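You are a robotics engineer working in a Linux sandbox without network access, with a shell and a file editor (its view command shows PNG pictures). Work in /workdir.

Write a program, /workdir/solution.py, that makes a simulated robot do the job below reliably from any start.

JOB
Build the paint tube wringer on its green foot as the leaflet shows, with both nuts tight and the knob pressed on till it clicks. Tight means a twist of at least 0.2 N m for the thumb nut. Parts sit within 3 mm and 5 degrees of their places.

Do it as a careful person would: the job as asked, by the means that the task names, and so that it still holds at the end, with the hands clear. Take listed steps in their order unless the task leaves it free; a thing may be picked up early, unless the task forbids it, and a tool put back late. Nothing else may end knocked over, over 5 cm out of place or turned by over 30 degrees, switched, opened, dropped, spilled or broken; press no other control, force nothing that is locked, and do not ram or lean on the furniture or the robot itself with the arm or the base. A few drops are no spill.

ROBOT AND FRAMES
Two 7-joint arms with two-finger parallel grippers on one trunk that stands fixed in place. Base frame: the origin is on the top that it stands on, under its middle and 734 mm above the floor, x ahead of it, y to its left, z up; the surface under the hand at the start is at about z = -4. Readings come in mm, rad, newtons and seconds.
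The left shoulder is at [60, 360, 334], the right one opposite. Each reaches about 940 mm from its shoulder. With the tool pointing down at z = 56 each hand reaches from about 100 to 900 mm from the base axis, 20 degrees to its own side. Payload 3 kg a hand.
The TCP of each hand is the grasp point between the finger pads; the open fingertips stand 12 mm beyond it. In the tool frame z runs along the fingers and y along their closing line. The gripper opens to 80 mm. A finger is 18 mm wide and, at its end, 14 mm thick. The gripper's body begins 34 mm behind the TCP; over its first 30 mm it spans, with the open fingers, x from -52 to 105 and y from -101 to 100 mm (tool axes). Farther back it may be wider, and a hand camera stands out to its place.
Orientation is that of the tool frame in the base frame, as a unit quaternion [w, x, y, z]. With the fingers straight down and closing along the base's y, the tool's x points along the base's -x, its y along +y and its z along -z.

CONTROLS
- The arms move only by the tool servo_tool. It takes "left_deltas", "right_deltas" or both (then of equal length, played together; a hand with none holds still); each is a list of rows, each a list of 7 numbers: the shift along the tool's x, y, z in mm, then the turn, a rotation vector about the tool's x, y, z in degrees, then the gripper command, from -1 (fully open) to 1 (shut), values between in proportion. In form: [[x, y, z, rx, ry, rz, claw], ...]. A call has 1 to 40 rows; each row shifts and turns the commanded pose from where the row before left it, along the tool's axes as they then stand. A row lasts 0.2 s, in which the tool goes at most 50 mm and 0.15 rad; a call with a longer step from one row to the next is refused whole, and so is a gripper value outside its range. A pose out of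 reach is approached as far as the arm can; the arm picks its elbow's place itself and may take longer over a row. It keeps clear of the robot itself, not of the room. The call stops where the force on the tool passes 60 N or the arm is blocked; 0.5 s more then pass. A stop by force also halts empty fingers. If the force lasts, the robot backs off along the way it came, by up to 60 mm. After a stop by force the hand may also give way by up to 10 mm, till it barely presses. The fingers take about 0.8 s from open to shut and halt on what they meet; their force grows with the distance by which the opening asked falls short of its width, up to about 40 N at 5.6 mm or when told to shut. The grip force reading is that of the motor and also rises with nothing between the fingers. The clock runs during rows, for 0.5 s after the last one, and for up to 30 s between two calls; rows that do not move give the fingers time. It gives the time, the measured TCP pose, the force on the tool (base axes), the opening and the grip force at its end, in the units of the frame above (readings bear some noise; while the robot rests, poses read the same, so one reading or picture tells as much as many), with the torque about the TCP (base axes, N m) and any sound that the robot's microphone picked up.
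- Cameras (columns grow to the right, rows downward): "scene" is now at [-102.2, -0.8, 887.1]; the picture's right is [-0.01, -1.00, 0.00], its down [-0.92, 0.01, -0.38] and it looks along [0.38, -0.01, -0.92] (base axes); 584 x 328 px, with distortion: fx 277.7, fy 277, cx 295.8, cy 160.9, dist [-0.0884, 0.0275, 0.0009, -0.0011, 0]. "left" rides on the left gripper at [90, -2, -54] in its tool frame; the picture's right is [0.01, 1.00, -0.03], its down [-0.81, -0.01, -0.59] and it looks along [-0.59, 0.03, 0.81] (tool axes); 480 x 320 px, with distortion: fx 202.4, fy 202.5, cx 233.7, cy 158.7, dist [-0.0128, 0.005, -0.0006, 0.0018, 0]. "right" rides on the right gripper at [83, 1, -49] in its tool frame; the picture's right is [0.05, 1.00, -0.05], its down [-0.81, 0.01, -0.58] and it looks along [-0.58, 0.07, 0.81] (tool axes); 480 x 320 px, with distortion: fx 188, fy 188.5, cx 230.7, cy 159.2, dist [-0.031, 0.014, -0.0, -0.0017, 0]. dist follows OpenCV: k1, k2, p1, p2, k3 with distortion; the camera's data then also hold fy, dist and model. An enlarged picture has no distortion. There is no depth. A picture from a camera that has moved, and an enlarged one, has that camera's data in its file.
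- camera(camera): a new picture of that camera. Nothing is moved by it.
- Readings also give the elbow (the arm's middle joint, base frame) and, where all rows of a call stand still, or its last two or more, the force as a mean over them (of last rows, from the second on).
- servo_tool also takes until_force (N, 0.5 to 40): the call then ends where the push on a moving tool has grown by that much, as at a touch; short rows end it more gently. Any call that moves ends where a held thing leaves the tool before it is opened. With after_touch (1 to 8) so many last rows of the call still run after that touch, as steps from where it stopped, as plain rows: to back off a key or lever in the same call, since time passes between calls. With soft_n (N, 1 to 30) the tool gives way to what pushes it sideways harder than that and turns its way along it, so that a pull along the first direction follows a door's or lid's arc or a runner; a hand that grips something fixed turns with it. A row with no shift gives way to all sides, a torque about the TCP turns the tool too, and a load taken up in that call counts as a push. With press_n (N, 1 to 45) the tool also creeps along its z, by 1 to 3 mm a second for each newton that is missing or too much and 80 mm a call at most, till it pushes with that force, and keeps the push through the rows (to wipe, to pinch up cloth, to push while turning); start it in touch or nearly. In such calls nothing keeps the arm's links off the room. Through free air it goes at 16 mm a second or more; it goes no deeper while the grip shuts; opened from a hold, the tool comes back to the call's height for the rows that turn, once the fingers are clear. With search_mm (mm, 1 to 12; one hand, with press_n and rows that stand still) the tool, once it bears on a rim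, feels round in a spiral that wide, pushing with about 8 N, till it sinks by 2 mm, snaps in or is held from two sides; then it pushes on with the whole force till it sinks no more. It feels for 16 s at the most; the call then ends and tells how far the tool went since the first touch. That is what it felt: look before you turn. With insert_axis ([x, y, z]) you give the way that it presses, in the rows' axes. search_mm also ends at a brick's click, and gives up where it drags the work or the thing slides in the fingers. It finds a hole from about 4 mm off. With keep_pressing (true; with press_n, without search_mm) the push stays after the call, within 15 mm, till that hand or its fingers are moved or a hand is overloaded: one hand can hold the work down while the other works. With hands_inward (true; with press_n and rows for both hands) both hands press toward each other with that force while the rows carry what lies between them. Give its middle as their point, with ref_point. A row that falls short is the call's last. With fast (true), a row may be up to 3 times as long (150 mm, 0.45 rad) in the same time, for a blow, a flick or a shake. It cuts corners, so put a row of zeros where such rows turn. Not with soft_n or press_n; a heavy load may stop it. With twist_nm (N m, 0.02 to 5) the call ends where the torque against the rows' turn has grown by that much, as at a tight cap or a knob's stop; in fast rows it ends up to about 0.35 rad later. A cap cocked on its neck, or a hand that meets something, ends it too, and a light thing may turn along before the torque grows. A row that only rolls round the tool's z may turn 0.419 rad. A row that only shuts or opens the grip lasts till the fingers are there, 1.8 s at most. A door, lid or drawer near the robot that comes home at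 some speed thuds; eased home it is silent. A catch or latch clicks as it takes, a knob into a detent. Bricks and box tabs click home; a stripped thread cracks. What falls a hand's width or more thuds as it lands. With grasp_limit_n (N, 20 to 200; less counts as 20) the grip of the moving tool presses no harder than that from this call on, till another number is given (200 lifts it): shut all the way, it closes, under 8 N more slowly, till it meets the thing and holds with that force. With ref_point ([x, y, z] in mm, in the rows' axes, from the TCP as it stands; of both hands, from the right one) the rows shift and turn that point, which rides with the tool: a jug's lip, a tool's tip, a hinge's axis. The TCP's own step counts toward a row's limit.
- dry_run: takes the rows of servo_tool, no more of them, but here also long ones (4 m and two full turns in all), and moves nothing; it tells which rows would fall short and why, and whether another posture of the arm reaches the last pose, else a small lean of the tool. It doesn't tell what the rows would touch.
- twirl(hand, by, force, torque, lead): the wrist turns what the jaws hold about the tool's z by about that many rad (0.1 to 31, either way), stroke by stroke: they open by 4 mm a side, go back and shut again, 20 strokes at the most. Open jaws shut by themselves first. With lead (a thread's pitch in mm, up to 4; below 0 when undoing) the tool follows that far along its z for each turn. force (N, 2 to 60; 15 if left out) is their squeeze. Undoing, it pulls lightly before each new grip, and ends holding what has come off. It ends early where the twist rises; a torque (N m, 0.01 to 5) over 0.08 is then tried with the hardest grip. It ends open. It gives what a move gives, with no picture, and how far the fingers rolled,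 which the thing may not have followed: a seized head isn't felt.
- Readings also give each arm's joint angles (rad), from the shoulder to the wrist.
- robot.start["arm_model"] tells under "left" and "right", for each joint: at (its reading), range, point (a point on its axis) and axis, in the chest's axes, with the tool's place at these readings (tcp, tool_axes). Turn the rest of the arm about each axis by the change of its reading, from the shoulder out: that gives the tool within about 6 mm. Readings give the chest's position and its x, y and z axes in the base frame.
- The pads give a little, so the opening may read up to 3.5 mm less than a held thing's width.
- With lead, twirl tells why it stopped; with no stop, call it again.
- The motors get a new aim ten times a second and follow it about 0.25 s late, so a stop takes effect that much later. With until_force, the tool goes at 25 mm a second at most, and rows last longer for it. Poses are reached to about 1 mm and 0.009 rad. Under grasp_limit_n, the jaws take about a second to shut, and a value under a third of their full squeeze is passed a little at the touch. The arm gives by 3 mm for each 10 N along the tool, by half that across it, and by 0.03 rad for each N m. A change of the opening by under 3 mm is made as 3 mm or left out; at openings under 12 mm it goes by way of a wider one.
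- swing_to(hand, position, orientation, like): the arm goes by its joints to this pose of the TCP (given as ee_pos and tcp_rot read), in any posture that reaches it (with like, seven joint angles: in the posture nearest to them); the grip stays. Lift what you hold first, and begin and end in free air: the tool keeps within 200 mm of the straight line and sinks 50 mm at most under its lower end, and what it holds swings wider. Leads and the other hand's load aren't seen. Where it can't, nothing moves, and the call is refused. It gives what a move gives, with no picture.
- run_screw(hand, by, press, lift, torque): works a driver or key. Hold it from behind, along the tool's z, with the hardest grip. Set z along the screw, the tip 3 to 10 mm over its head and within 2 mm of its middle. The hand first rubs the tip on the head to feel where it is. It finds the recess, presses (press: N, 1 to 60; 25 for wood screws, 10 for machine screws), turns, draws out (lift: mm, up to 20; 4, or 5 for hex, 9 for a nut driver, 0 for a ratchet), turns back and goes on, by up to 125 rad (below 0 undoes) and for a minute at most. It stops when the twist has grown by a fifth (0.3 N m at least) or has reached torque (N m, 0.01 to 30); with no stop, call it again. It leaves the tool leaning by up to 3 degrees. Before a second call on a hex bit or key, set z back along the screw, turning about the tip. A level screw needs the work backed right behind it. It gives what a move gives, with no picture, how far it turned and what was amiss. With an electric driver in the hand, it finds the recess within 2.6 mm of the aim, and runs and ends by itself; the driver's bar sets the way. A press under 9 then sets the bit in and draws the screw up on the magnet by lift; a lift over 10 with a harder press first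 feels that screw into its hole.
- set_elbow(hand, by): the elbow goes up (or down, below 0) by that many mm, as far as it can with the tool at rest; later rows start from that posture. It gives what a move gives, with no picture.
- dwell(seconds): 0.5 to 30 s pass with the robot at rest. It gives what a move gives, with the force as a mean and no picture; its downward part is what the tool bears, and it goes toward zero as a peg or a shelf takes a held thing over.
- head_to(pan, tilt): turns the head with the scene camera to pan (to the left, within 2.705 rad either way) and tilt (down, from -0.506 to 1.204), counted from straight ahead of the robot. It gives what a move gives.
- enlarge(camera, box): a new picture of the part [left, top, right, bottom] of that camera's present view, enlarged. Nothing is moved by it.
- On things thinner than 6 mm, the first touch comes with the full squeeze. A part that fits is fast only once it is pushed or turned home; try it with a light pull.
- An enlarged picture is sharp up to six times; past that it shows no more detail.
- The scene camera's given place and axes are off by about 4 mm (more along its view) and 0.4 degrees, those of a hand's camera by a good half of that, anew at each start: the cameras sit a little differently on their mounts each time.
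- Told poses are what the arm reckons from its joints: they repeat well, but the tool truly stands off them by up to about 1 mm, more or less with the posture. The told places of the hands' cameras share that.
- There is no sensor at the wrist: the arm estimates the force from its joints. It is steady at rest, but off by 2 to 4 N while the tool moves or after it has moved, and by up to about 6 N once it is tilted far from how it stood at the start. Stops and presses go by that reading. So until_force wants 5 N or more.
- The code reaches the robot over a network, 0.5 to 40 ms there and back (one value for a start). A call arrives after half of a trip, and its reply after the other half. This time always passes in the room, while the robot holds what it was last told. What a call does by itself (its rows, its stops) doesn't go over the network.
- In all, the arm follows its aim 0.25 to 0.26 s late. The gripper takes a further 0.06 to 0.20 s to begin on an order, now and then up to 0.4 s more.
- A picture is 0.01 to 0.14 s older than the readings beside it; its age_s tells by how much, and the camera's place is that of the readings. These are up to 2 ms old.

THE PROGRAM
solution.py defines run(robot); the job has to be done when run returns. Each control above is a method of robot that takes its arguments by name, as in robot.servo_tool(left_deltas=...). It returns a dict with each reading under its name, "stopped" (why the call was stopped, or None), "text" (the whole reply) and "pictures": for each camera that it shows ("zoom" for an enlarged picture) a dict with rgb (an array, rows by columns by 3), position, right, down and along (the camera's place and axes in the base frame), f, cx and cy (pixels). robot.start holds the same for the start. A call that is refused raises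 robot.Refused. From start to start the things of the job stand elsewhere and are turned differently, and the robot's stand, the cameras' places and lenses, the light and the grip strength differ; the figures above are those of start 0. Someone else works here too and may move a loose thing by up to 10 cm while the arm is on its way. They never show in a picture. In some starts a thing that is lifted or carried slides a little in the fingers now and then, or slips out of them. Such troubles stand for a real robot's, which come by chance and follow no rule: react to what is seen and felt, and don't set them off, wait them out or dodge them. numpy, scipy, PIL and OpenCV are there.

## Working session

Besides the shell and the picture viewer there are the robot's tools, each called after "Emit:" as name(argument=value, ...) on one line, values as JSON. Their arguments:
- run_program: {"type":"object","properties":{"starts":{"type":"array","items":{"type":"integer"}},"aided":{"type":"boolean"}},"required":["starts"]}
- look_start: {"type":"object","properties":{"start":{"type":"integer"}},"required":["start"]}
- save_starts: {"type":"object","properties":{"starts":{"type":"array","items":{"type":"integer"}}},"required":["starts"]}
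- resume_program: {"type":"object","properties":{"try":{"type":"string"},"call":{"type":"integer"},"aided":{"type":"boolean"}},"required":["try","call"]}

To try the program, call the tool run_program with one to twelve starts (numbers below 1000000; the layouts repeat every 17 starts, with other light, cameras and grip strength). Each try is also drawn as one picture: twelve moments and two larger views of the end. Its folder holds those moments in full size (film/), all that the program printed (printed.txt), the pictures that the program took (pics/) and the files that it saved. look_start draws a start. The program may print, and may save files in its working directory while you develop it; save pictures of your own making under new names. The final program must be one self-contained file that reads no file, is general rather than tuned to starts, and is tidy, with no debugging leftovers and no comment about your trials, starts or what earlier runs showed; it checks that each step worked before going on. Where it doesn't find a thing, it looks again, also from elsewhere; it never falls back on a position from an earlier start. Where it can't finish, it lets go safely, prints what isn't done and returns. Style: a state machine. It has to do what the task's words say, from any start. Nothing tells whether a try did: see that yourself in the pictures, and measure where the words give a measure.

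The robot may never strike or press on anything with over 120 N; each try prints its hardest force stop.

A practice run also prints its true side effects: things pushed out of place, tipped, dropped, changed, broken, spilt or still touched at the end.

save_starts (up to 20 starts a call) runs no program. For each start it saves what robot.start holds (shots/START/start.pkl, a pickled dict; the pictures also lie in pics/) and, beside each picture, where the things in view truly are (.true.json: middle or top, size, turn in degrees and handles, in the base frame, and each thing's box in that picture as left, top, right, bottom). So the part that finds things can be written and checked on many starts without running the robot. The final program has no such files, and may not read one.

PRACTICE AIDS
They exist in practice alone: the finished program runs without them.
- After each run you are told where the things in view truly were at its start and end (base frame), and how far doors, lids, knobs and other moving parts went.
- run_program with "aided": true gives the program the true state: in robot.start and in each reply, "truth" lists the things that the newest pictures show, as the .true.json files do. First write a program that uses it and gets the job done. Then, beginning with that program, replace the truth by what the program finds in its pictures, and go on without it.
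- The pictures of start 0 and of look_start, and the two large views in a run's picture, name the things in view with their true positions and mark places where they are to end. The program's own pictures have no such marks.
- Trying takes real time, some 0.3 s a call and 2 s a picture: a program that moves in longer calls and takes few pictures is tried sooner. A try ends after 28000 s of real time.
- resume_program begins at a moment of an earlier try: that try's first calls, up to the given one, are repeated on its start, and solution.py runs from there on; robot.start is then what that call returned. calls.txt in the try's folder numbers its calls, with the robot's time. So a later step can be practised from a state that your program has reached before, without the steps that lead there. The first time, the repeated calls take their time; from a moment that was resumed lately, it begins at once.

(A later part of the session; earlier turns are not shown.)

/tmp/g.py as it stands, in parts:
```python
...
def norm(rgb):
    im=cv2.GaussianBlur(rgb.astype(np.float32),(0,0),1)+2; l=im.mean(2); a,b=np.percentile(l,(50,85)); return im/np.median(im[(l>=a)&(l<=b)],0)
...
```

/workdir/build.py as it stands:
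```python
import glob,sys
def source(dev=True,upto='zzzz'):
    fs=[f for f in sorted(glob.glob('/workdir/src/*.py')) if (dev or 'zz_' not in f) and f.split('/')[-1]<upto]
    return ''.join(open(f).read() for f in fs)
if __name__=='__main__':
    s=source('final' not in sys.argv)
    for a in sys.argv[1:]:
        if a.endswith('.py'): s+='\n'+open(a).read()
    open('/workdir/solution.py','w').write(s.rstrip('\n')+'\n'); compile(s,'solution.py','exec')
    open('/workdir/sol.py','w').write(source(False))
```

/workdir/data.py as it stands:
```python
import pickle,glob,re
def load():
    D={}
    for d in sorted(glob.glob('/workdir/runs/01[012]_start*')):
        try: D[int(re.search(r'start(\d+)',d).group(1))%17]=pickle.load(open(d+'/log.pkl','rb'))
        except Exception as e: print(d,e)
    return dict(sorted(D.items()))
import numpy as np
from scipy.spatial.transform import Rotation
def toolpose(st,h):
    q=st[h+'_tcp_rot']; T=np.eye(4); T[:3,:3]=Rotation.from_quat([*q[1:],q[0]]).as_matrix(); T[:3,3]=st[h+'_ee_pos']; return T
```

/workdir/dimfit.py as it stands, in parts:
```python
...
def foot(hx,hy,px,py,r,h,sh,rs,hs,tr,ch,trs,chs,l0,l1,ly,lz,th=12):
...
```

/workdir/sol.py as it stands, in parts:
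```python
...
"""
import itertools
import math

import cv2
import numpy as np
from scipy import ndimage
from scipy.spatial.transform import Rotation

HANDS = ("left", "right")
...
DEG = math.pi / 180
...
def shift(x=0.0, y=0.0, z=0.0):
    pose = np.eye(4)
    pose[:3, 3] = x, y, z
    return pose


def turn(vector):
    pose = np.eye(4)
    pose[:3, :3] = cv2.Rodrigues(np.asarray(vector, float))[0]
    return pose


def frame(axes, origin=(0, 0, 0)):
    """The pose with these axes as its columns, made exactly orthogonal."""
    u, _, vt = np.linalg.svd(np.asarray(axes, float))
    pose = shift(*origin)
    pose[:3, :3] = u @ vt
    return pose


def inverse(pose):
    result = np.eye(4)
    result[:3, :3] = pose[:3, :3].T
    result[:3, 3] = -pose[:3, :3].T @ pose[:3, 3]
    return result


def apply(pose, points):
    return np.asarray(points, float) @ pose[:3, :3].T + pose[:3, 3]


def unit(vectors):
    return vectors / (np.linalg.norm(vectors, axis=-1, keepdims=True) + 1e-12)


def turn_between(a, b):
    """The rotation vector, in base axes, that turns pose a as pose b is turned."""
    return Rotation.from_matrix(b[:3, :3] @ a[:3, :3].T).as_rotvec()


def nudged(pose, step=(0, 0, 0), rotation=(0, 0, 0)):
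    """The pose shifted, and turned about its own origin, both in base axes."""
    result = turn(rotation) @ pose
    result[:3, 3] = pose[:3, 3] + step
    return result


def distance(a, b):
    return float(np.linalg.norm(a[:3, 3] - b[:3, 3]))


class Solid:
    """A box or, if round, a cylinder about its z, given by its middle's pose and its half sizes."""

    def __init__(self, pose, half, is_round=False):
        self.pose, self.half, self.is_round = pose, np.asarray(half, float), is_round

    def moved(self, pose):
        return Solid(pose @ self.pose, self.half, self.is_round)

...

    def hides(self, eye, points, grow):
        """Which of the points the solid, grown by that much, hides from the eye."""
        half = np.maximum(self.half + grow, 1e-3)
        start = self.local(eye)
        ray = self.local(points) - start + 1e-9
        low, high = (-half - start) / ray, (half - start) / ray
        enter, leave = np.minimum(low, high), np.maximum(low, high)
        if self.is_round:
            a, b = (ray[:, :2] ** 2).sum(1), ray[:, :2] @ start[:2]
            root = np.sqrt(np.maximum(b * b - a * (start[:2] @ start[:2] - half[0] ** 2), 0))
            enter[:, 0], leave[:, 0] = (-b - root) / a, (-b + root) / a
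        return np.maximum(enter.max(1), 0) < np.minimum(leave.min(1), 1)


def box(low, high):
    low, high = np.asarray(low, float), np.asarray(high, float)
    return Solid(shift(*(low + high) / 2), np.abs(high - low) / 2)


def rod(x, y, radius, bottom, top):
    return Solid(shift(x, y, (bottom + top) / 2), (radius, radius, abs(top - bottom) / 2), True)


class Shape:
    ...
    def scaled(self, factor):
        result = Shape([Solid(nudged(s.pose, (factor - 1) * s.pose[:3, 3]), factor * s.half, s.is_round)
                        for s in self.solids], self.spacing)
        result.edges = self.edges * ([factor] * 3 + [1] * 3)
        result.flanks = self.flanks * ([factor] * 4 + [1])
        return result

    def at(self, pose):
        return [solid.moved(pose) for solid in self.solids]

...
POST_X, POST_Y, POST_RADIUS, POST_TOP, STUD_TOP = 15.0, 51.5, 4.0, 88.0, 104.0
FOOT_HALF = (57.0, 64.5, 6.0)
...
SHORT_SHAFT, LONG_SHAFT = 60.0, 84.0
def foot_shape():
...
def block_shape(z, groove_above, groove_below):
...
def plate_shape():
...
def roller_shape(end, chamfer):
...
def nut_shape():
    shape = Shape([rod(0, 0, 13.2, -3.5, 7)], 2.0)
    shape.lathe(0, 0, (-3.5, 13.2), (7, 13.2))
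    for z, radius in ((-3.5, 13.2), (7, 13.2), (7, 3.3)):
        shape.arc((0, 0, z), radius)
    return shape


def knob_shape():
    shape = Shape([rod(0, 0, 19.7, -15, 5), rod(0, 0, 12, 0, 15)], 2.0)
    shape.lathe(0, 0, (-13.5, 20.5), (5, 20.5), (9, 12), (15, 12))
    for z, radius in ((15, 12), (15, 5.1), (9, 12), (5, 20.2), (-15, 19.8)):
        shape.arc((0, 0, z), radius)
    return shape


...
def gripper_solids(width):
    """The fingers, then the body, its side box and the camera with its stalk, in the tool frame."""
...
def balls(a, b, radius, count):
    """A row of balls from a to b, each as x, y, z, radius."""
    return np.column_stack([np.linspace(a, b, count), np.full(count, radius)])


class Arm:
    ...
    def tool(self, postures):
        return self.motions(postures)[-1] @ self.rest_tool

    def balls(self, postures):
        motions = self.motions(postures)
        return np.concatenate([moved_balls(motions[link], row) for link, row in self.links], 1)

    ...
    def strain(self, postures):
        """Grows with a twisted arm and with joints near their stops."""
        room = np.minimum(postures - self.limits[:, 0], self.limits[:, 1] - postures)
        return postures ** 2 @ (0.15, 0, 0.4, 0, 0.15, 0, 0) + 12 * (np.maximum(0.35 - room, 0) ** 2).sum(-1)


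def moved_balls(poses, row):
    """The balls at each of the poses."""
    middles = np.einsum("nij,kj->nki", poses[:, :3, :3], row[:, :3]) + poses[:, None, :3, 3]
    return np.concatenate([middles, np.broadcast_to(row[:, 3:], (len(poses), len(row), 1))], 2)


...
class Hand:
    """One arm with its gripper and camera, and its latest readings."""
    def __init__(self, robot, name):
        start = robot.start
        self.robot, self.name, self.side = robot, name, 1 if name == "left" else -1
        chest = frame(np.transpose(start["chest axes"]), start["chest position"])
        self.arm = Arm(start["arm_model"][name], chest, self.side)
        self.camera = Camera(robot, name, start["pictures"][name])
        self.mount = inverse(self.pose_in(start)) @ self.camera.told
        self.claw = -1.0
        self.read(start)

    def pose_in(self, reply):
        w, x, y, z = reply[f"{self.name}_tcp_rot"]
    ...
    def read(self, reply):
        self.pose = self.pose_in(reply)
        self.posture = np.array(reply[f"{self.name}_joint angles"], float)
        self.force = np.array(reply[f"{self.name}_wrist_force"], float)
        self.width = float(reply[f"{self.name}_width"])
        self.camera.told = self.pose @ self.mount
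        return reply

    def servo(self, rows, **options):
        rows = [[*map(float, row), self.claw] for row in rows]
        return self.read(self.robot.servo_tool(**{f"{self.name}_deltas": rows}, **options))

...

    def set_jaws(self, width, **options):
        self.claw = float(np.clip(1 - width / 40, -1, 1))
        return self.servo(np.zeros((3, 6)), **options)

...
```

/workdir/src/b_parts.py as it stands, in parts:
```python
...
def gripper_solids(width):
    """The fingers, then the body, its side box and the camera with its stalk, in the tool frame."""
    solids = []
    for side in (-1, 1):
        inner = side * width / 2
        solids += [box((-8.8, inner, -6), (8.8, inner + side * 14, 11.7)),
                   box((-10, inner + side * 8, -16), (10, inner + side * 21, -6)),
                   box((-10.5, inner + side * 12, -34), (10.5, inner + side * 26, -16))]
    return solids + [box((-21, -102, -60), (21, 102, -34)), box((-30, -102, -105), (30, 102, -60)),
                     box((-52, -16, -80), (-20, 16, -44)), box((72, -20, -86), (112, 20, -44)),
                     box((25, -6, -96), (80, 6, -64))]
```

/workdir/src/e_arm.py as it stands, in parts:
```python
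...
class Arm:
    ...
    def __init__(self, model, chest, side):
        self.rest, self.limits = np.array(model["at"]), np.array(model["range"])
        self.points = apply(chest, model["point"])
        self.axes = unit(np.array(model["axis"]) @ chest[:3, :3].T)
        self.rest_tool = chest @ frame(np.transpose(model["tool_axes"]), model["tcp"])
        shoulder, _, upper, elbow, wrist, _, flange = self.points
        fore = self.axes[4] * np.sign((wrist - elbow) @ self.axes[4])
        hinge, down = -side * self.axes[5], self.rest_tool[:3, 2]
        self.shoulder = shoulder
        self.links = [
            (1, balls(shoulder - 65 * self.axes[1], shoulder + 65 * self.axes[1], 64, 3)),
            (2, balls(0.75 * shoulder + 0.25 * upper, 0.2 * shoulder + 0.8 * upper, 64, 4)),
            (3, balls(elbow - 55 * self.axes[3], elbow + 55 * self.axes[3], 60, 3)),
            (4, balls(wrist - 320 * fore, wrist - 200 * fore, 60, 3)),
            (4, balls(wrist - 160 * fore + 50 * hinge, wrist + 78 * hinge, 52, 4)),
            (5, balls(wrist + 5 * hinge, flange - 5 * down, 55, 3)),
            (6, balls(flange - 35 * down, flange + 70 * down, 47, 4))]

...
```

```bash
cd /workdir; python3 - <<'E'
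s=open('/workdir/src/a_geom.py').read()
s=s.replace('''def box(low, high):''','''class Ball(Solid):
    def __init__(self, x, y, z, radius):
        super().__init__(shift(x, y, z), [radius] * 3)

    def gap(self, points):
        return np.linalg.norm(points - self.pose[:3, 3], axis=-1) - self.half[0]

    def hides(self, eye, points, grow):
        ray = points - eye
        share = np.clip(ray @ (self.pose[:3, 3] - eye) / (ray * ray).sum(1), 0, 1)
        return self.gap(eye + share[:, None] * ray) < grow


def box(low, high):''')
s=s.replace('''    def hides(self, eye, points, grow):
        """Which''','''    def corners(self):
        return apply(self.pose, self.half * list(itertools.product((-1, 1), repeat=3)))

    def skin(self, spacing):
        """Points all over the surface."""
        ticks = [np.linspace(-1, 1, math.ceil(2 * half / spacing) + 1) for half in self.half]
        grid = np.stack(np.meshgrid(*ticks), -1).reshape(-1, 3)
        grid = grid[np.abs(grid).max(1) == 1]
        if self.is_round:
            grid[:, :2] = unit(grid[:, :2]) * np.abs(grid[:, :2]).max(1, keepdims=True)
        return apply(self.pose, grid * self.half)

    def hides(self, eye, points, grow):
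        """Which''')
s=s.replace('''class Solid:''','''def angle_between(a, b):
    return float(np.linalg.norm(turn_between(a, b)))


class Solid:''')
s=s.replace("import itertools\n","import functools\nimport itertools\n").replace("import math\n","import math\nfrom dataclasses import dataclass\n")
open('/workdir/src/a_geom.py','w').write(s)
E
cat >> src/b_parts.py <<'E'

@dataclass(eq=False)
class Kind:
    """A kind of part."""
    name: str
    colour: str
    shape: Shape
    half: tuple                 # half sizes of the body that is gripped
    symmetries: list            # turns that leave it looking and working the same
    ups: tuple                  # its own directions that may point up at rest, the usual one first
    is_round: bool = False
    grip_z: float = 0.0         # where along its own z the pads take it
    grip_depth: float = 99.0    # the middle of the pads stays within this of its top


def turns(count, flips=False):
    about_z = [turn(Z * 2 * math.pi * k / count) for k in range(count)]
    return about_z + [pose @ turn(X * math.pi) for pose in about_z if flips]


FOOT = Kind("foot", "green", foot_shape(), FOOT_HALF, turns(1), (Z,))
SADDLE = Kind("brass saddle", "brass", block_shape(14.85, True, False), (23, 7, 15), turns(2), (Z, Y, -Z, X),
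              grip_depth=4)
SPACER = Kind("spacer block", "black", block_shape(14.85, True, True), (23, 7, 15), turns(2, True), (Z, Y, X),
              grip_depth=4)
TOP_BLOCK = Kind("top block", "red", block_shape(9.85, False, True), (23, 7, 10), turns(2), (Z, Y, -Z, X),
                 grip_depth=6)
DRIVE_ROLLER = Kind("drive roller", "blue", roller_shape(LONG_SHAFT, 1.5), (13.7, 13.7, 43), turns(24), (X,), True,
                    grip_depth=12.5)
TOP_ROLLER = Kind("top roller", "steel", roller_shape(SHORT_SHAFT, 0), (13.7, 13.7, 43), turns(24, True), (X,), True,
                  grip_depth=12.5)
PLATE = Kind("bridge plate", "green", plate_shape(), (24, 62, 4), turns(2, True), (Z,))
NUT = Kind("thumb nut", "brass", nut_shape(), (13.2, 13.2, 7), turns(12), (Z, -Z, X), True)
KNOB = Kind("knob", "black", knob_shape(), (20.3, 20.3, 15), turns(24), (X, Z, -Z), True, grip_z=-5)


@dataclass(eq=False)
class Seat:
    """Where a part belongs, in the foot's frame."""
    name: str
    kind: Kind
    pose: np.ndarray
    travel: float               # from where the part first meets the posts or the shaft
    may_slide: float = 0.0      # the posts guide it well enough to be let go this far above its place
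    way: tuple = (0, 0, 1)      # the side from which it comes


def leaflet_steps():
    """The seats of each of the leaflet's steps."""
    sides = (("right", -1), ("left", 1))
    to_right = turn(X * math.pi / 2)

    def blocks(kind, bottom):
        return [Seat(f"{name} {kind.name}", kind, shift(0, side * POST_Y, bottom + kind.half[2]),
                     STUD_TOP - bottom, POST_TOP - bottom - 15) for name, side in sides]

    def roller(kind, height):
        return [Seat(kind.name, kind, shift(z=height) @ to_right, STUD_TOP - height + 5)]

    return [blocks(SADDLE, 0), roller(DRIVE_ROLLER, 30), blocks(SPACER, 30), roller(TOP_ROLLER, 60),
            blocks(TOP_BLOCK, 60), [Seat(PLATE.name, PLATE, shift(z=84), STUD_TOP - 80)],
            [Seat(f"{name} {NUT.name}", NUT, shift(-side * POST_X, side * POST_Y, 95), STUD_TOP - POST_TOP)
             for name, side in sides],
            [Seat(KNOB.name, KNOB, shift(0, -79, 30) @ inverse(to_right), 20, way=(0, -1, 0))]]

E
cat > src/g_room.py <<'E'

# ---------------------------------------------------------------------------------------- the scene

class Thing:
    """A part as last seen."""

    def __init__(self, kind, pose, scale):
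        self.kind, self.pose, self.scale = kind, pose, scale
        self.shape, self.half = kind.shape.scaled(scale), scale * np.array(kind.half)
        self.seat = None

    @property
    def place(self):
        return self.pose[:3, 3]

    def solids(self):
        return self.shape.at(self.pose)

    def corners(self):
        return np.vstack([solid.corners() for solid in self.solids()])

    def skin(self, pose, spacing):
        return np.vstack([solid.skin(spacing) for solid in self.shape.at(pose)])


class Room:
    """All that is known to stand about the robot."""

    def __init__(self, hands):
        self.hands, self.table, self.scale = hands, 0.0, 1.0
        self.foot, self.things, self.leaflets = None, [], []
        self.stand = [rod(0, 0, 58, -20, 62), box((-130, -33, 60), (82, 33, 118)),
                      Solid(shift(-50, 0, 340) @ turn(-12.3 * DEG * Y), (22, 22, 240), True),
                      box((-200, -110, 560), (-20, 110, 1000))]
        for hand in hands:
            x, y, z = hand.arm.shoulder
            self.stand += [box((x - 160, y - 98, -20), (x + 98, y + 98, 12)), rod(x, y, 68, 0, z),
                           rod(x, y, 85, 0, 70), box((x - 75, y, 0), (x + 75, y - hand.side * 100, 90))]

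    def solids(self, *without):
        """Everything on the table."""
        things = [thing for thing in [self.foot, *self.things] if thing and thing not in without]
        return self.stand + self.leaflets + [solid for thing in things for solid in thing.solids()]

    def arms(self, without=None):
        return [solid for hand in self.hands if hand is not without for solid in hand.solids()]

    def loose(self, kind=None):
        return [thing for thing in self.things if not thing.seat and kind in (None, thing.kind)]

    def goal(self, seat):
        return self.foot.pose @ nudged(seat.pose, (self.scale - 1) * seat.pose[:3, 3])


def gaps(points, solids, radii=0.0, far=40.0):
    """For each row of points, or of balls with these radii, the least gap to the solids, up to `far`."""
    flat = points.reshape(-1, 3)
    reach = far + np.max(radii)
    found = np.full(len(flat), reach)
    low, high = flat.min(0), flat.max(0)
    for solid in solids:
        middle, extent = solid.pose[:3, 3], np.abs(solid.pose[:3, :3]) @ solid.half + reach
        if (middle + extent > low).all() and (middle - extent < high).all():
            near = np.flatnonzero(np.abs(flat[:, 2] - middle[2]) < extent[2])
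            near = near[(np.abs(flat[near, 0] - middle[0]) < extent[0]) & (np.abs(flat[near, 1] - middle[1]) < extent[1])]
            found[near] = np.minimum(found[near], solid.gap(flat[near]))
    return np.minimum((found.reshape(points.shape[:-1]) - radii).min(-1), far)


@functools.lru_cache(maxsize=None)
def gripper_skin(width, spacing):
    """Points on the fingers and points on the rest of the gripper, in the tool frame."""
    solids = gripper_solids(width)
    return (np.vstack([solid.skin(0.7 * spacing) for solid in solids[:6]]),
            np.vstack([solid.skin(spacing) for solid in solids[6:]]))


# ---------------------------------------------------------------------------------------- planning

@dataclass
class Reach:
    """A way to a pose of the tool: by the joints to `start`, in `posture`, and straight on from there."""
    pose: np.ndarray
    start: np.ndarray
    posture: np.ndarray
    cost: float


class Planner:
    """Finds postures and paths for one hand, given the opening of its jaws and the thing that it deals with."""

    def __init__(self, room, hand, thing=None):
        self.room, self.hand, self.arm, self.thing = room, hand, hand.arm, thing
        self.solids = room.solids(thing) + room.arms(without=hand)

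    def tool_gap(self, poses, width):
        """The gripper's least gap at these poses; the table counts for its body, but not for its fingers."""
        fingers, body = gripper_skin(round(width), 6)
        points = np.array([apply(pose, np.vstack([fingers, body])) for pose in poses])
        lowest = points[:, len(fingers):, 2].min() - self.room.table
        return min(gaps(points, self.solids, far=25).min(), 0.4 * lowest)

    def arm_gaps(self, postures):
        """For each posture, the least gap of the arm to the scene and of the gripper to its own arm."""
        links = self.arm.balls(postures)
        outer, inner = links[:, 7:], links[:, :13]
        body = moved_balls(self.arm.tool(postures), GRIPPER_BALLS)
        apart = np.linalg.norm(body[:, :, None, :3] - inner[:, None, :, :3], axis=3)
        return np.minimum.reduce([gaps(outer[..., :3], self.solids, outer[..., 3]),
                                  (outer[..., 2] - outer[..., 3]).min(1) - self.room.table - 10,
                                  (apart - body[:, :, None, 3] - inner[:, None, :, 3]).min((1, 2))])

    def posture(self, pose, like=None, pull=0.02):
        """The best free posture for the pose and its cost, or None and infinity."""
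        postures = self.arm.postures(pose)
        if not len(postures):
            return None, math.inf
        like = self.hand.posture if like is None else like
        costs = self.arm.strain(postures) + pull * ((postures - like) ** 2).sum(1)
        best = np.argsort(costs)[:24]
        room = self.arm_gaps(postures[best])
        costs = np.where(room > 8, costs[best] + (40 - room) / 20, math.inf)
        return (postures[best[costs.argmin()]], costs.min()) if costs.min() < math.inf else (None, math.inf)

    def reach(self, pose, way, least, width):
        """How to come to the pose straight from at least that far along `way`, or None."""
        gap = self.tool_gap([pose], width)
        if gap < LEAST_GAP:
            return None
        posture, cost = self.posture(pose)
        if posture is None:
            return None
        length = next((d for d in np.arange(least, least + 121, 15)
                       if self.tool_gap([nudged(pose, d * way)], width) > 18), None)
        if length is None:
            return None
        gap = min(gap, self.tool_gap([nudged(pose, d * way) for d in np.arange(8, length, 10)], width))
        start = nudged(pose, length * way)
        first, _ = self.posture(start, posture, 3.0)
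        if gap < LEAST_GAP or first is None or np.abs(first - posture).max() > 0.9:
            return None
        return Reach(pose, start, first, cost + max(0, 10 - gap) ** 2 / 20)

    def route(self, goal, grip=None):
        """Postures to swing through to reach the goal posture, or None. `grip` is the held thing's pose."""
        skin = np.vstack([*gripper_skin(round(self.hand.width), 14),
                          *([] if grip is None else [self.thing.skin(grip, 8)])])

        def clearances(postures):
            tools = self.arm.tool(postures)
            points = np.einsum("nij,kj->nki", tools[:, :3, :3], skin) + tools[:, None, :3, 3]
            return np.minimum.reduce([gaps(points, self.solids), points[..., 2].min(1) - self.room.table - 20,
                                      self.arm_gaps(postures) + 10]), tools[:, :3, 3]

        ends = np.array([self.hand.posture, goal])
        end_gaps, end_places = clearances(ends)

        def is_free(a, b):
            postures = np.linspace(a, b, 2 + math.ceil(np.abs(b - a) @ JOINT_LEVERS / 25))
            for some in (postures[2::5], postures):
                if len(some):
                    found, places = clearances(some)
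                    gone = np.linalg.norm(places[:, None] - end_places, axis=2)
                    if (found < np.minimum((end_gaps - 6 + 0.08 * gone).min(1), 24)).any():
                        return False
            return True

        nodes, checked = list(ends), {}
        for batch in self.waypoints(ends):
            nodes += batch
            while True:
                lengths = np.linalg.norm(np.array(nodes)[:, None] - nodes, axis=2) + 0.3
                for pair, free in checked.items():
                    if not free:
                        lengths[pair] = lengths[pair[::-1]] = 0
                total, before = dijkstra(lengths, indices=1, return_predecessors=True)
                if np.isinf(total[0]):
                    break
                path = [0]
                while path[-1] != 1:
                    path.append(before[path[-1]])
                for pair in zip(path, path[1:]):
                    if pair not in checked:
                        checked[pair] = is_free(nodes[pair[0]], nodes[pair[1]])
                    if not checked[pair]:
                        break
                else:
                    return [nodes[k] for k in path[1:]]
        return None

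    def waypoints(self, ends):
        """Batches of postures ever higher over the way between two postures."""
        yield []
        between = np.linspace(*ends, 5)
        for height in (110, 180, 260, 360, 480):
            batch = []
            for like, pose in zip(between, self.arm.tool(between)):
                pose[2, 3] = self.room.table + height
                batch.append(self.posture(pose, like, 1.0)[0])
            yield [posture for posture in batch if posture is not None]
        yield [np.array([swivel, *PARKED[1:]]) for swivel in (-0.7, 0.0, 0.7)]


GRIPPER_BALLS = np.vstack([balls((0, -75, -68), (0, 75, -68), 42, 4), [(92, 0, -65, 30)]])
JOINT_LEVERS = np.array([450, 450, 300, 400, 200, 220, 100])
PARKED = np.array([-0.7, -0.8, 0, 2.5, 0, 1.44, -0.5])
LEAST_GAP = 1.5
JAW_PLAY = 10.0


def grasps(thing):
    """Poses of the tool that grip the thing where it lies, each with its cost and the width in the jaws."""
    kind, axes = thing.kind, thing.pose[:3, :3].T
    upright = int(np.abs(axes[:, 2]).argmax())
    up = axes[upright] * np.sign(axes[upright, 2])
    if kind.is_round and abs(axes[2, 2]) > 0.7:
        upright, up = 2, axes[2] * np.sign(axes[2, 2])
        closings = [(0.0, math.cos(a) * axes[0] + math.sin(a) * axes[1], 0) for a in np.arange(6) * 30 * DEG]
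    elif kind.is_round:
        level = unit(np.cross(axes[2], Z))
        upright, up = 0, np.cross(level, axes[2])
        closings = [(abs(a) * 4, math.cos(a) * level + math.sin(a) * up, 0) for a in np.array([0, -15, 15]) * DEG]
    else:
        closings = [(float(thing.half[k] < 20), axes[k], k) for k in range(3) if k != upright and thing.half[k] < 33]
    middle = apply(thing.pose, (0, 0, kind.grip_z * thing.scale))
    found = []
    for (cost, closing, across), sign, lean in itertools.product(closings, (1, -1), np.arange(-15, 46, 15) * DEG):
        ahead = unit(np.cross(up, sign * closing))
        tip = 1.3 + 8.8 * (math.cos(lean) + 0.8 * abs(math.sin(lean))) + (thing.half[across] + 19) * abs(closing @ up)
        top = thing.half[upright] - (middle - thing.place) @ up
        rise = max(0.0, top - kind.grip_depth, top - 2 * thing.half[upright] + tip)
        for aside in (0, 7, -7) if thing.half.max() > 35 else (0,):
            pose = frame(np.transpose([ahead, sign * closing, np.cross(ahead, sign * closing)]),
                         middle + rise * up + aside * ahead) @ turn(lean * Y) @ shift(z=-PAD_MIDDLE)
            found.append((cost + 2.5 * abs(lean) + abs(aside) / 20, pose, 2 * thing.half[across]))
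    return sorted(found, key=lambda grasp: grasp[0])


PAD_MIDDLE = 2.85


def mounting(planner, seat, grip, width):
    """The best way to bring the thing, held with that grip, to its seat, or None."""
    room, kind = planner.room, seat.kind
    if kind is NUT and grip[2, 2] > -math.cos(6 * DEG):
        return None
    way = room.foot.pose[:3, :3] @ seat.way
    poses = [room.goal(seat) @ symmetry @ inverse(grip) for symmetry in kind.symmetries]
    best = None
    for pose in sorted(poses, key=lambda pose: pose[2, 2]):
        lean = math.acos(min(-pose[2, 2], 1))
        if lean > 100 * DEG or (best and best.cost < 2.5 * lean):
            break
        for short in np.arange(0, seat.may_slide * room.scale + 1, 3):
            end = nudged(pose, short * way)
            if not seat.may_slide or planner.tool_gap([end], width + JAW_PLAY) > 3:
                reach = planner.reach(end, way, seat.travel * room.scale + HOVER - short, width + JAW_PLAY)
                if reach:
                    reach.cost += 2.5 * lean + short / 40
                    best = reach if not best or reach.cost < best.cost else best
                    break
    return best


HOVER = 22.0


@dataclass
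class Plan:
    hand: Hand
    thing: Thing
    width: float
    reach: Reach
    cost: float


def best_plan(room, things, hands, onward, like=None):
    """The best way to pick one of the things so that `onward(planner, grip, width)` finds a way on, or None."""
    options = [(cost + (0 if like is None else 2 * angle_between(pose, like)), pose, width, planner)
               for thing in things for planner in [Planner(room, hand, thing) for hand in hands]
               for cost, pose, width in grasps(thing)]
    best, onward_costs = None, {}
    for cost, pose, width, planner in sorted(options, key=lambda option: option[0]):
        if best and cost + min(onward_costs.values()) > best.cost - 0.5:
            break
        thing = planner.thing
        grip = inverse(pose) @ thing.pose
        key = (planner.hand, *np.round(10 * grip[:3, 2 if thing.kind.is_round else slice(3)]).ravel(), *grip[:3, 3].round())
        if onward_costs.get(key) == math.inf:
            continue
        for way in (-pose[:3, 2], Z) if pose[2, 2] > -0.99 else (Z,):
            reach = planner.reach(pose, way, 65, width + JAW_PLAY)
            if reach and lifts_freely(planner, reach):
                if key not in onward_costs:
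                    way_on = onward(planner, grip, width)
                    onward_costs[key] = way_on.cost if way_on else math.inf
                total = cost + reach.cost + onward_costs[key]
                if total < (best.cost if best else math.inf):
                    best = Plan(planner.hand, thing, width, reach, total)
                break
    return best


def lifts_freely(planner, reach):
    thing = planner.thing
    steps = np.linspace(5 * Z, reach.start[:3, 3] - reach.pose[:3, 3], 14)
    found = gaps(thing.skin(thing.pose, 5) + np.vstack([0 * Z, steps])[:, None], planner.solids)
    return found.min() > min(found[0] - 0.7, 2.0)

E
python3 - <<'E'
s=open('/workdir/src/a_geom.py').read()
s=s.replace("from scipy.spatial.transform","from scipy.sparse.csgraph import dijkstra\nfrom scipy.spatial.transform")
open('/workdir/src/a_geom.py','w').write(s)
s=open('/workdir/src/f_robot.py').read()
a=s.index('    def servo(self'); b=s.index('    def set_jaws')
s=s[:a]+'''    def solids(self):
        return ([Ball(*ball) for ball in self.arm.balls(self.posture[None])[0]]
                + [solid.moved(self.pose) for solid in gripper_solids(self.width)])

    def servo(self, rows, **options):
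        rows = [[*map(float, row), self.claw] for row in rows]
        return self.read(self.robot.servo_tool(**{f"{self.name}_deltas": rows}, **options))

    def move(self, target, speed=100.0, **options):
        """Moves the tool straight to the target; tells whether it came there without a stop."""
        step = target[:3, 3] - self.aim[:3, 3]
        rotation = turn_between(self.aim, target) @ self.aim[:3, :3]
        count = math.ceil(5 * max(np.linalg.norm(step), 200 * np.linalg.norm(rotation)) / speed)
        count = min(max(count, 1), 40)
        reply = self.servo([[*step @ (self.aim @ turn(rotation * k / count))[:3, :3] / count,
                             *rotation / DEG / count] for k in range(count)], **options)
        arrived = not reply["stopped"] and distance(self.pose, target) < 5
        self.aim = target if arrived else self.pose
        return arrived

    def swing(self, posture, pose=None):
        """Goes by the joints to the posture; tells whether it came there."""
        pose = self.arm.tool(posture[None])[0] if pose is None else pose
        x, y, z, w = Rotation.from_matrix(pose[:3, :3]).as_quat().tolist()
        reply = self.read(self.robot.swing_to(hand=self.name, position=pose[:3, 3].tolist(),
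                                              orientation=[w, x, y, z], like=posture.tolist()))
        arrived = not reply["stopped"] and distance(self.pose, pose) < 5
        self.aim = pose if arrived else self.pose
        return arrived

'''+s[b:]
s=s.replace('''        self.read(start)
''','''        self.read(start)
        self.aim = self.pose
''')
open('/workdir/src/f_robot.py','w').write(s)
E
cat > world.py <<'E'
# offline worlds from the dataset's truth
import pickle,json,glob,types
from sol import *
from data import load
KN={'brass saddle':SADDLE,'spacer block':SPACER,'top block':TOP_BLOCK,'drive roller':DRIVE_ROLLER,'top roller':TOP_ROLLER,'bridge plate':PLATE,'thumb nut':NUT,'winding knob':KNOB}
def truepose(t):
    k=KN[t['name']]; P=shift(*t['centre'])@turn((t['yaw']+90)*DEG*Z)
    if k in (DRIVE_ROLLER,TOP_ROLLER,KNOB): P=P@turn(90*DEG*Y)@turn(math.pi*Z)
    if k is DRIVE_ROLLER: P=P@turn(math.pi*X)@shift(z=-12)
    return P
def leaflet(t):
    d,h,w=sorted(t['size']); P=shift(*t['centre'])@turn((t['yaw']+90)*DEG*Z)
    return [Solid(P@turn(math.atan2(d-5,h)*Y),(3,w/2,math.hypot(d,h)/2))]
def world(k,D,ba=pickle.load(open('/workdir/footba.pkl','rb')),SC=pickle.load(open('/workdir/scales.pkl','rb'))):
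    d=D[k]; rb=types.SimpleNamespace(start=d['start']); H=[Hand(rb,h) for h in HANDS]
    for h in H: h.posture=PARKED; h.pose=h.arm.tool(PARKED[None])[0]
    R=Room(H); R.scale=SC[k]; R.table=min(t['foot_top_z'][0] for t in d['truth'] if t['name'] in KN)
    F=ba[k]['pose'] if k in ba else shift(305,-456,0); F[2,3]=R.table+12*R.scale
    R.foot=Thing(FOOT,F,R.scale)
    R.things=[Thing(KN[t['name']],truepose(t),R.scale) for t in d['truth'] if t['name'] in KN]
    R.leaflets=leaflet([t for t in d['truth'] if t['name']=='leaflet'][0])
    return R
E
python3 build.py; cat > /tmp/plan.py <<'E'
from world import *; import time
np.set_printoptions(precision=2,suppress=True,linewidth=200)
D=load()
for k in D:
    R=world(k,D); out=[]; T=time.time(); tr=0
    for step in leaflet_steps():
        for seat in step:
            ts=R.loose(seat.kind)
            if not ts: out.append('(none)'); t=Thing(seat.kind,R.goal(seat),R.scale); t.seat=seat; R.things.append(t); continue
            on=lambda p,g,w:mounting(p,seat,g,w)
            p=best_plan(R,ts,R.hands,on)
            t=p.thing if p else ts[0]
            if p:
                t0=time.time(); pl=Planner(R,p.hand,t); g=inverse(p.reach.pose)@t.pose; r1=Planner(R,p.hand).route(p.reach.posture); p.hand.posture=p.reach.posture; m=on(pl,g,p.width); r2=pl.route(m.posture,g); p.hand.posture=PARKED; tr+=time.time()-t0
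                out.append('%s%.0f/%.0f:%.1f[%s%s]'%(p.hand.name[0],math.degrees(math.acos(min(1,-p.reach.pose[2,2]))),math.degrees(math.acos(min(1,-m.pose[2,2]))),p.cost,len(r1) if r1 else 'X',len(r2) if r2 else 'X'))
            else: out.append('FAIL(%s %s)'%(seat.kind.name,t.place[:2]))
            t.pose=R.goal(seat); t.seat=seat
    print(k,'%.0fs %.0fs'%(time.time()-T,tr),*out,flush=True)
E
time timeout 550 python3 - < /tmp/plan.py
```

```text
0 7s 0s FAIL(brass saddle [ 399. -136.]) FAIL(brass saddle [ 80. 152.]) FAIL(drive roller [380.55 257.31]) FAIL(spacer block [303. 283.]) FAIL(spacer block [ 251. -183.]) FAIL(top roller [449. 251.]) FAIL(top block [287. 101.]) FAIL(top block [422.  -2.]) FAIL(bridge plate [ 432. -255.]) FAIL(thumb nut [ 127. -212.]) FAIL(thumb nut [ 270. -281.]) FAIL(knob [ 401. -366.])
1 6s 0s FAIL(brass saddle [236. 290.]) FAIL(brass saddle [405. -61.]) FAIL(drive roller [365.07 158.12]) FAIL(spacer block [389.  49.]) FAIL(spacer block [ 221. -177.]) FAIL(top roller [407. 205.]) FAIL(top block [219.  72.]) FAIL(top block [ 138. -149.]) FAIL(bridge plate [ 474. -306.]) FAIL(thumb nut [ 215. -293.]) FAIL(thumb nut [ 144. -501.]) FAIL(knob [ 428. -416.])
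2 6s 0s FAIL(brass saddle [ 269. -284.]) FAIL(brass saddle [ 180. -293.]) FAIL(drive roller [ 312.93 -137.12]) FAIL(spacer block [ 389. -296.]) FAIL(spacer block [ 380. -529.]) FAIL(top roller [ 365. -113.]) FAIL(top block [ 196. -456.]) FAIL(top block [  38. -749.]) FAIL(bridge plate [ 320. -706.]) FAIL(thumb nut [ 304. -353.]) FAIL(thumb nut [ 448. -695.]) FAIL(knob [ 321. -815.])
3 6s 0s FAIL(brass saddle [ 276. -212.]) FAIL(brass saddle [147. -75.]) FAIL(drive roller [ 389.78 -133.42]) FAIL(spacer block [ 429. -281.]) FAIL(spacer block [ 233. -603.]) FAIL(top roller [ 455. -146.]) FAIL(top block [ 520. -482.]) FAIL(top block [184. -32.]) FAIL(bridge plate [ 432. -499.]) FAIL(thumb nut [ 533. -705.]) FAIL(thumb nut [ 338. -460.]) FAIL(knob [ 342. -594.])
4 7s 0s FAIL(brass saddle [257. 127.]) FAIL(brass saddle [194. -19.]) FAIL(drive roller [382.08 283.82]) FAIL(spacer block [493. 444.]) FAIL(spacer block [470. 124.]) FAIL(top roller [447. 272.]) FAIL(top block [526. 342.]) FAIL(top block [363.   6.]) FAIL(bridge plate [ 413. -130.]) FAIL(thumb nut [ 108. -210.]) FAIL(thumb nut [ 302. -318.]) FAIL(knob [ 405. -234.])
5 6s 0s FAIL(brass saddle [104. 215.]) FAIL(brass saddle [193. 181.]) FAIL(drive roller [301.21 317.  ]) FAIL(spacer block [167. -87.]) FAIL(spacer block [300. 188.]) FAIL(top roller [364. 332.]) FAIL(top block [413. -31.]) FAIL(top block [ 498. -273.]) FAIL(bridge plate [ 347. -212.]) FAIL(thumb nut [212.  50.]) FAIL(thumb nut [  99. -227.]) FAIL(knob [ 324. -315.])
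6 6s 0s FAIL(brass saddle [156. 205.]) FAIL(brass saddle [254.  38.]) FAIL(drive roller [369.05 179.05]) FAIL(spacer block [226. -77.]) FAIL(spacer block [ 471. -164.]) FAIL(top roller [428. 207.]) FAIL(top block [262. 343.]) FAIL(top block [ 230. -441.]) FAIL(bridge plate [ 388. -250.]) FAIL(thumb nut [ 365. -457.]) FAIL(thumb nut [139. -82.]) FAIL(knob [ 335. -345.])
7 6s 0s FAIL(brass saddle [ 405. -308.]) FAIL(brass saddle [ 260. -405.]) FAIL(drive roller [359.67  21.12]) FAIL(spacer block [194.  43.]) FAIL(spacer block [ 534. -469.]) FAIL(top roller [414.  52.]) FAIL(top block [ 258. -102.]) FAIL(top block [ 155. -521.]) FAIL(bridge plate [ 455. -451.]) FAIL(thumb nut [198. -91.]) FAIL(thumb nut [ 333. -341.]) FAIL(knob [ 446. -567.])
8 7s 0s FAIL(brass saddle [146.  22.]) FAIL(brass saddle [110. 130.]) FAIL(drive roller [289.82 166.71]) FAIL(spacer block [468.  67.]) FAIL(spacer block [ 231. -141.]) FAIL(top roller [353. 157.]) FAIL(top block [425. -70.]) FAIL(top block [ 161. -214.]) FAIL(bridge plate [ 340. -304.]) FAIL(thumb nut [ 328. -122.]) FAIL(thumb nut [ 519. -353.]) FAIL(knob [ 333. -400.])
9 7s 0s FAIL(brass saddle [223. 143.]) FAIL(brass saddle [446. 106.]) FAIL(drive roller [423.95 325.95]) FAIL(spacer block [408. 178.]) FAIL(spacer block [297. 285.]) FAIL(top roller [489. 332.]) FAIL(top block [164.  64.]) FAIL(top block [ 333. -213.]) FAIL(bridge plate [ 430. -152.]) FAIL(thumb nut [ 281. -356.]) FAIL(thumb nut [ 168. -127.]) FAIL(knob [ 362. -244.])
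10 6s 0s FAIL(brass saddle [441.  42.]) FAIL(brass saddle [216.  57.]) FAIL(drive roller [388.46 166.09]) FAIL(spacer block [182.  11.]) FAIL(spacer block [ 152. -112.]) FAIL(top roller [443. 196.]) FAIL(top block [290. 302.]) FAIL(top block [231. -55.]) FAIL(bridge plate [ 320. -301.]) FAIL(thumb nut [ 264. -148.]) FAIL(thumb nut [447. -24.]) FAIL(knob [ 362. -402.])
11 5s 0s FAIL(brass saddle [179. -41.]) FAIL(brass saddle [395. -99.]) FAIL(drive roller [310.11 128.41]) FAIL(spacer block [200. 240.]) FAIL(spacer block [ 170. -216.]) FAIL(top roller [364. 167.]) FAIL(top block [326. 319.]) FAIL(top block [ 182. -392.]) FAIL(bridge plate [ 442. -290.]) FAIL(thumb nut [455.  23.]) FAIL(thumb nut [460. -45.]) FAIL(knob [ 369. -384.])
12 6s 0s FAIL(brass saddle [212. -73.]) FAIL(brass saddle [  97. -122.]) FAIL(drive roller [ 444.31 -257.95]) FAIL(spacer block [ 63. 151.]) FAIL(spacer block [ 228. -350.]) FAIL(top roller [ 398. -304.]) FAIL(top block [415. 120.]) FAIL(top block [ 156. -163.]) FAIL(bridge plate [288. 165.]) FAIL(thumb nut [ 347. -325.]) FAIL(thumb nut [471. -38.]) FAIL(knob [302. 256.])
13 6s 0s FAIL(brass saddle [160. 145.]) FAIL(brass saddle [427.  22.]) FAIL(drive roller [346.5  380.87]) FAIL(spacer block [233. 282.]) FAIL(spacer block [ 136. -202.]) FAIL(top roller [415. 380.]) FAIL(top block [281. 229.]) FAIL(top block [206. 108.]) FAIL(bridge plate [ 388. -160.]) FAIL(thumb nut [164.  27.]) FAIL(thumb nut [ 548. -244.]) FAIL(knob [ 317. -238.])
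14 6s 0s FAIL(brass saddle [129. 167.]) FAIL(brass saddle [216.   4.]) FAIL(drive roller [ 325.1  -117.64]) FAIL(spacer block [198. 429.]) FAIL(spacer block [ 280. -263.]) FAIL(top roller [ 387. -107.]) FAIL(top block [383. 220.]) FAIL(top block [270.  45.]) FAIL(bridge plate [330. 468.]) FAIL(thumb nut [ 125. -152.]) FAIL(thumb nut [132. -90.]) FAIL(knob [306. 366.])
15 6s 0s FAIL(brass saddle [ 372. -318.]) FAIL(brass saddle [134. 179.]) FAIL(drive roller [348.37 337.98]) FAIL(spacer block [406. 198.]) FAIL(spacer block [ 238. -260.]) FAIL(top roller [413. 342.]) FAIL(top block [421. 109.]) FAIL(top block [285. 272.]) FAIL(bridge plate [480. -97.]) FAIL(thumb nut [375. -17.]) FAIL(thumb nut [463.  50.]) FAIL(knob [ 482. -221.])
16 6s 0s FAIL(brass saddle [ 164. -117.]) FAIL(brass saddle [211.  73.]) FAIL(drive roller [421.46 252.91]) FAIL(spacer block [324. 316.]) FAIL(spacer block [246.  -4.]) FAIL(top roller [486. 245.]) FAIL(top block [322. 263.]) FAIL(top block [170.  15.]) FAIL(bridge plate [ 381. -269.]) FAIL(thumb nut [ 390. -108.]) FAIL(thumb nut [481. 112.]) FAIL(knob [ 393. -375.])
real	1m47.589s
user	1m47.145s
sys	0m0.262s
```

```bash
cd /workdir; cat > /tmp/g.py <<'E'
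from world import *; import time
np.set_printoptions(precision=2,suppress=True,linewidth=200)
D=load(); R=world(0,D); t=R.things[0]; p=Planner(R,R.hands[1],t)
c,pose,w=grasps(t)[0]; print(pose,w,p.tool_gap([pose],w+10))
q=p.arm.postures(pose)[:1]; print(q,p.arm_gaps(q),p.arm.limits.T)
L=p.arm.balls(q); print(np.c_[L[0],gaps(L[0][:,None,:3],p.solids,L[0][:,None,3])])
E
python3 - < /tmp/g.py
```

```text
[[  -0.74    0.67    0.    399.  ]
 [   0.67    0.74    0.   -136.  ]
 [   0.      0.     -1.     24.05]
 [   0.      0.      0.      1.  ]] 43.54852150537635 7.104057952332514
[[ 0.48  0.36  0.07  2.65 -0.18  0.13  1.45]] [1.05] [[-2.86 -1.73 -2.86  0.1  -2.86 -0.58 -3.65]
 [ 2.86  1.73  2.86  3.04  2.86  3.12  2.08]]
[[  89.95 -417.94  334.     64.    -64.  ]
 [  60.1  -360.2   334.     64.    -64.  ]
 [  30.25 -302.46  334.     64.    -64.  ]
 [  84.72 -347.48  407.98   64.      9.98]
 [ 102.77 -338.15  462.23   64.     40.  ]
 [ 120.83 -328.81  516.49   64.     40.  ]
 [ 138.88 -319.48  570.74   64.     40.  ]
 [ 252.83 -316.12  599.78   60.     40.  ]
 [ 224.56 -268.96  601.07   60.     40.  ]
 [ 196.29 -221.8   602.36   60.     40.  ]
 [ 301.18 -221.61  548.26   60.     40.  ]
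 [ 307.11 -216.43  488.78   60.     40.  ]
 [ 313.04 -211.24  429.3    60.     40.  ]
 [ 284.08 -170.15  389.65   52.     40.  ]
 [ 283.2  -158.51  336.78   52.     40.  ]
 [ 282.33 -146.88  283.9    52.     40.  ]
 [ 281.45 -135.25  231.03   52.     40.  ]
 [ 329.51 -190.2   231.03   55.     40.  ]
 [ 364.25 -163.09  180.04   55.     40.  ]
 [ 398.99 -135.98  129.05   55.     40.  ]
 [ 398.99 -135.98  159.05   47.     40.  ]
 [ 398.99 -135.98  124.05   47.     40.  ]
 [ 398.99 -135.98   89.05   47.     40.  ]
 [ 398.99 -135.98   54.05   47.     22.6 ]]
```

```bash
cd /workdir; python3 - <<'E'
s=open('/workdir/src/e_arm.py').read()
s=s.replace('''(5, balls(wrist + 5 * hinge, flange - 5 * down, 55, 3)),
            (6, balls(flange - 35 * down, flange + 70 * down, 47, 4))]''','''(5, balls(wrist + 5 * hinge, flange - 112 * down, 55, 3)),
            (6, balls(flange - 142 * down, flange - 37 * down, 47, 4))]''')
open('/workdir/src/e_arm.py','w').write(s)
s=open('/workdir/src/b_parts.py').read()
s=s.replace("box((25, -6, -96), (80, 6, -64))]","box((25, -6, -96), (80, 6, -64)), rod(0, 0, 47, -170, -105), box((-15, -98, -160), (15, 98, -105))]")
s=s.replace("its side box and the camera with its stalk, in","its side box, the camera with its stalk and the wrist, in")
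open('/workdir/src/b_parts.py','w').write(s)
E
python3 build.py; sed -i 's/^for k in D:/import sys\nfor k in [int(a) for a in sys.argv[1:]] or D:/' /tmp/plan.py; cp /tmp/plan.py plantest.py; (timeout 550 python3 plantest.py 0 1 2 3 4 5 6 7 > /tmp/p1 & timeout 550 python3 plantest.py 8 9 10 11 12 13 14 15 16 > /tmp/p2; wait); cat /tmp/p1 /tmp/p2 | cut -c1-300
```

```text
0 7s 2s l0/0:3.7[12] r0/0:4.3[32] r15/33:6.1[12] r0/0:2.2[12] l0/0:2.2[12] l0/0:0.7[12] r0/0:2.7[22] FAIL(top block [422.  -2.]) l0/0:0.4[22] FAIL(thumb nut [ 127. -212.]) FAIL(thumb nut [ 270. -281.]) r30/30:3.9[11]
1 9s 3s r0/0:4.6[11] l0/0:3.1[22] l0/0:3.1[12] l0/0:2.5[22] l0/0:2.8[12] l0/15:1.1[12] r0/0:1.9[22] l0/0:1.1[22] l0/0:0.7[22] FAIL(thumb nut [ 215. -293.]) FAIL(thumb nut [ 144. -501.]) FAIL(knob [ 428. -416.])
2 13s 4s r0/0:6.1[11] FAIL(brass saddle [ 180. -293.]) r15/33:6.6[13] r15/15:2.9[11] r30/30:7.5[13] r0/0:2.1[12] r15/15:3.1[11] FAIL(top block [ 196. -456.]) r15/15:2.7[12] FAIL(thumb nut [ 304. -353.]) FAIL(thumb nut [ 448. -695.]) r30/30:3.2[11]
3 10s 2s l0/0:3.9[12] l0/0:5.3[12] FAIL(drive roller [ 389.78 -133.42]) r15/15:5.8[11] l15/15:4.9[22] l0/15:1.3[22] r0/0:2.7[11] l15/15:2.4[12] r0/0:2.5[11] FAIL(thumb nut [ 533. -705.]) FAIL(thumb nut [ 338. -460.]) FAIL(knob [ 342. -594.])
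4 4s 2s l0/0:4.0[12] r0/0:5.3[22] r0/0:3.0[12] l0/0:2.4[11] l0/0:2.3[12] l0/15:1.3[12] l0/0:0.5[11] FAIL(top block [363.   6.]) l0/0:0.4[12] FAIL(thumb nut [ 108. -210.]) FAIL(thumb nut [ 302. -318.]) l30/30:6.8[12]
5 9s 4s r0/0:3.2[21] r45/45:5.9[12] r15/33:5.8[22] l0/0:3.3[13] r0/0:2.9[22] r0/15:1.2[21] l0/0:0.9[21] r0/0:1.3[22] l0/0:0.4[22] FAIL(thumb nut [212.  50.]) FAIL(thumb nut [  99. -227.]) l30/30:4.0[12]
6 6s 2s r15/15:4.8[12] l0/0:4.7[12] l0/0:4.5[12] l15/15:3.9[22] l0/0:2.8[22] l0/15:1.3[12] r0/0:1.2[12] r15/15:3.5[12] l0/0:0.5[22] FAIL(thumb nut [ 365. -457.]) FAIL(thumb nut [139. -82.]) r33/30:5.1[11]
7 7s 2s l15/15:5.1[13] l0/0:4.0[22] l0/0:2.9[12] l0/0:2.7[12] r0/0:2.4[11] l0/15:1.4[12] l0/0:4.4[22] r15/15:3.9[11] r0/0:1.5[12] FAIL(thumb nut [198. -91.]) FAIL(thumb nut [ 333. -341.]) FAIL(knob [ 446. -567.])
8 7s 2s r15/15:4.5[32] r0/0:4.8[12] r15/33:6.4[12] l0/0:1.9[12] l0/0:2.9[12] l0/0:0.8[12] l0/0:1.1[12] l45/45:11.0[12] l0/0:0.6[11] FAIL(thumb nut [ 328. -122.]) FAIL(thumb nut [ 519. -353.]) l30/30:3.5[12]
9 5s 3s r0/0:3.6[22] l0/0:2.9[12] l0/30:3.5[12] r0/0:2.5[12] l15/15:3.4[12] l0/15:1.2[12] r0/0:0.8[22] l0/0:2.0[12] l0/0:0.4[12] FAIL(thumb nut [ 281. -356.]) FAIL(thumb nut [ 168. -127.]) l30/30:6.2[11]
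10 7s 3s l0/0:3.3[12] r0/0:3.4[22] l0/0:5.0[12] l15/15:3.9[22] r0/0:4.2[22] l0/0:1.1[12] r0/0:1.1[11] l0/0:4.1[22] l0/0:0.6[12] FAIL(thumb nut [ 264. -148.]) FAIL(thumb nut [447. -24.]) r30/30:4.5[11]
11 7s 2s l0/0:2.8[12] l15/15:5.9[22] r0/0:2.2[24] r15/15:4.8[12] l15/15:5.1[11] l0/15:1.4[12] r0/0:1.1[11] FAIL(top block [ 182. -392.]) l0/0:0.5[22] FAIL(thumb nut [455.  23.]) FAIL(thumb nut [460. -45.]) FAIL(knob [ 369. -384.])
12 7s 3s l0/0:2.7[22] l0/0:4.1[22] l15/33:6.4[22] r15/15:4.4[11] r0/0:4.8[22] l0/0:1.2[11] l0/0:0.9[12] l0/0:1.1[12] r0/0:0.4[12] FAIL(thumb nut [ 347. -325.]) FAIL(thumb nut [471. -38.]) l30/30:3.7[12]
13 6s 2s r0/0:4.3[12] l0/0:4.3[11] r0/0:2.4[12] r0/0:2.5[13] l15/15:6.0[14] l0/15:1.6[12] r0/0:1.1[22] FAIL(top block [281. 229.]) l0/0:0.9[12] FAIL(thumb nut [164.  27.]) FAIL(thumb nut [ 548. -244.]) FAIL(knob [ 317. -238.])
14 12s 6s r0/0:3.7[32] r0/0:3.8[12] r0/0:3.4[12] l0/0:2.7[21] l15/15:7.7[13] l0/30:2.6[22] r15/15:2.3[12] r15/15:3.4[22] l15/15:2.8[12] FAIL(thumb nut [ 125. -152.]) FAIL(thumb nut [132. -90.]) FAIL(knob [306. 366.])
15 6s 2s l0/0:2.8[11] r0/0:4.0[13] r0/0:2.8[11] l0/0:2.7[12] l0/0:3.3[11] l0/15:1.3[12] r0/0:0.8[12] FAIL(top block [421. 109.]) l0/0:0.4[22] FAIL(thumb nut [375. -17.]) FAIL(thumb nut [463.  50.]) l33/30:7.0[22]
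16 8s 5s l0/0:4.0[22] r0/0:5.0[12] l0/0:2.4[13] r0/0:2.0[12] l0/0:3.0[22] l0/15:1.8[13] r0/0:1.2[12] l0/0:1.1[22] l0/0:0.5[12] FAIL(thumb nut [ 390. -108.]) FAIL(thumb nut [481. 112.]) FAIL(knob [ 393. -375.])
```

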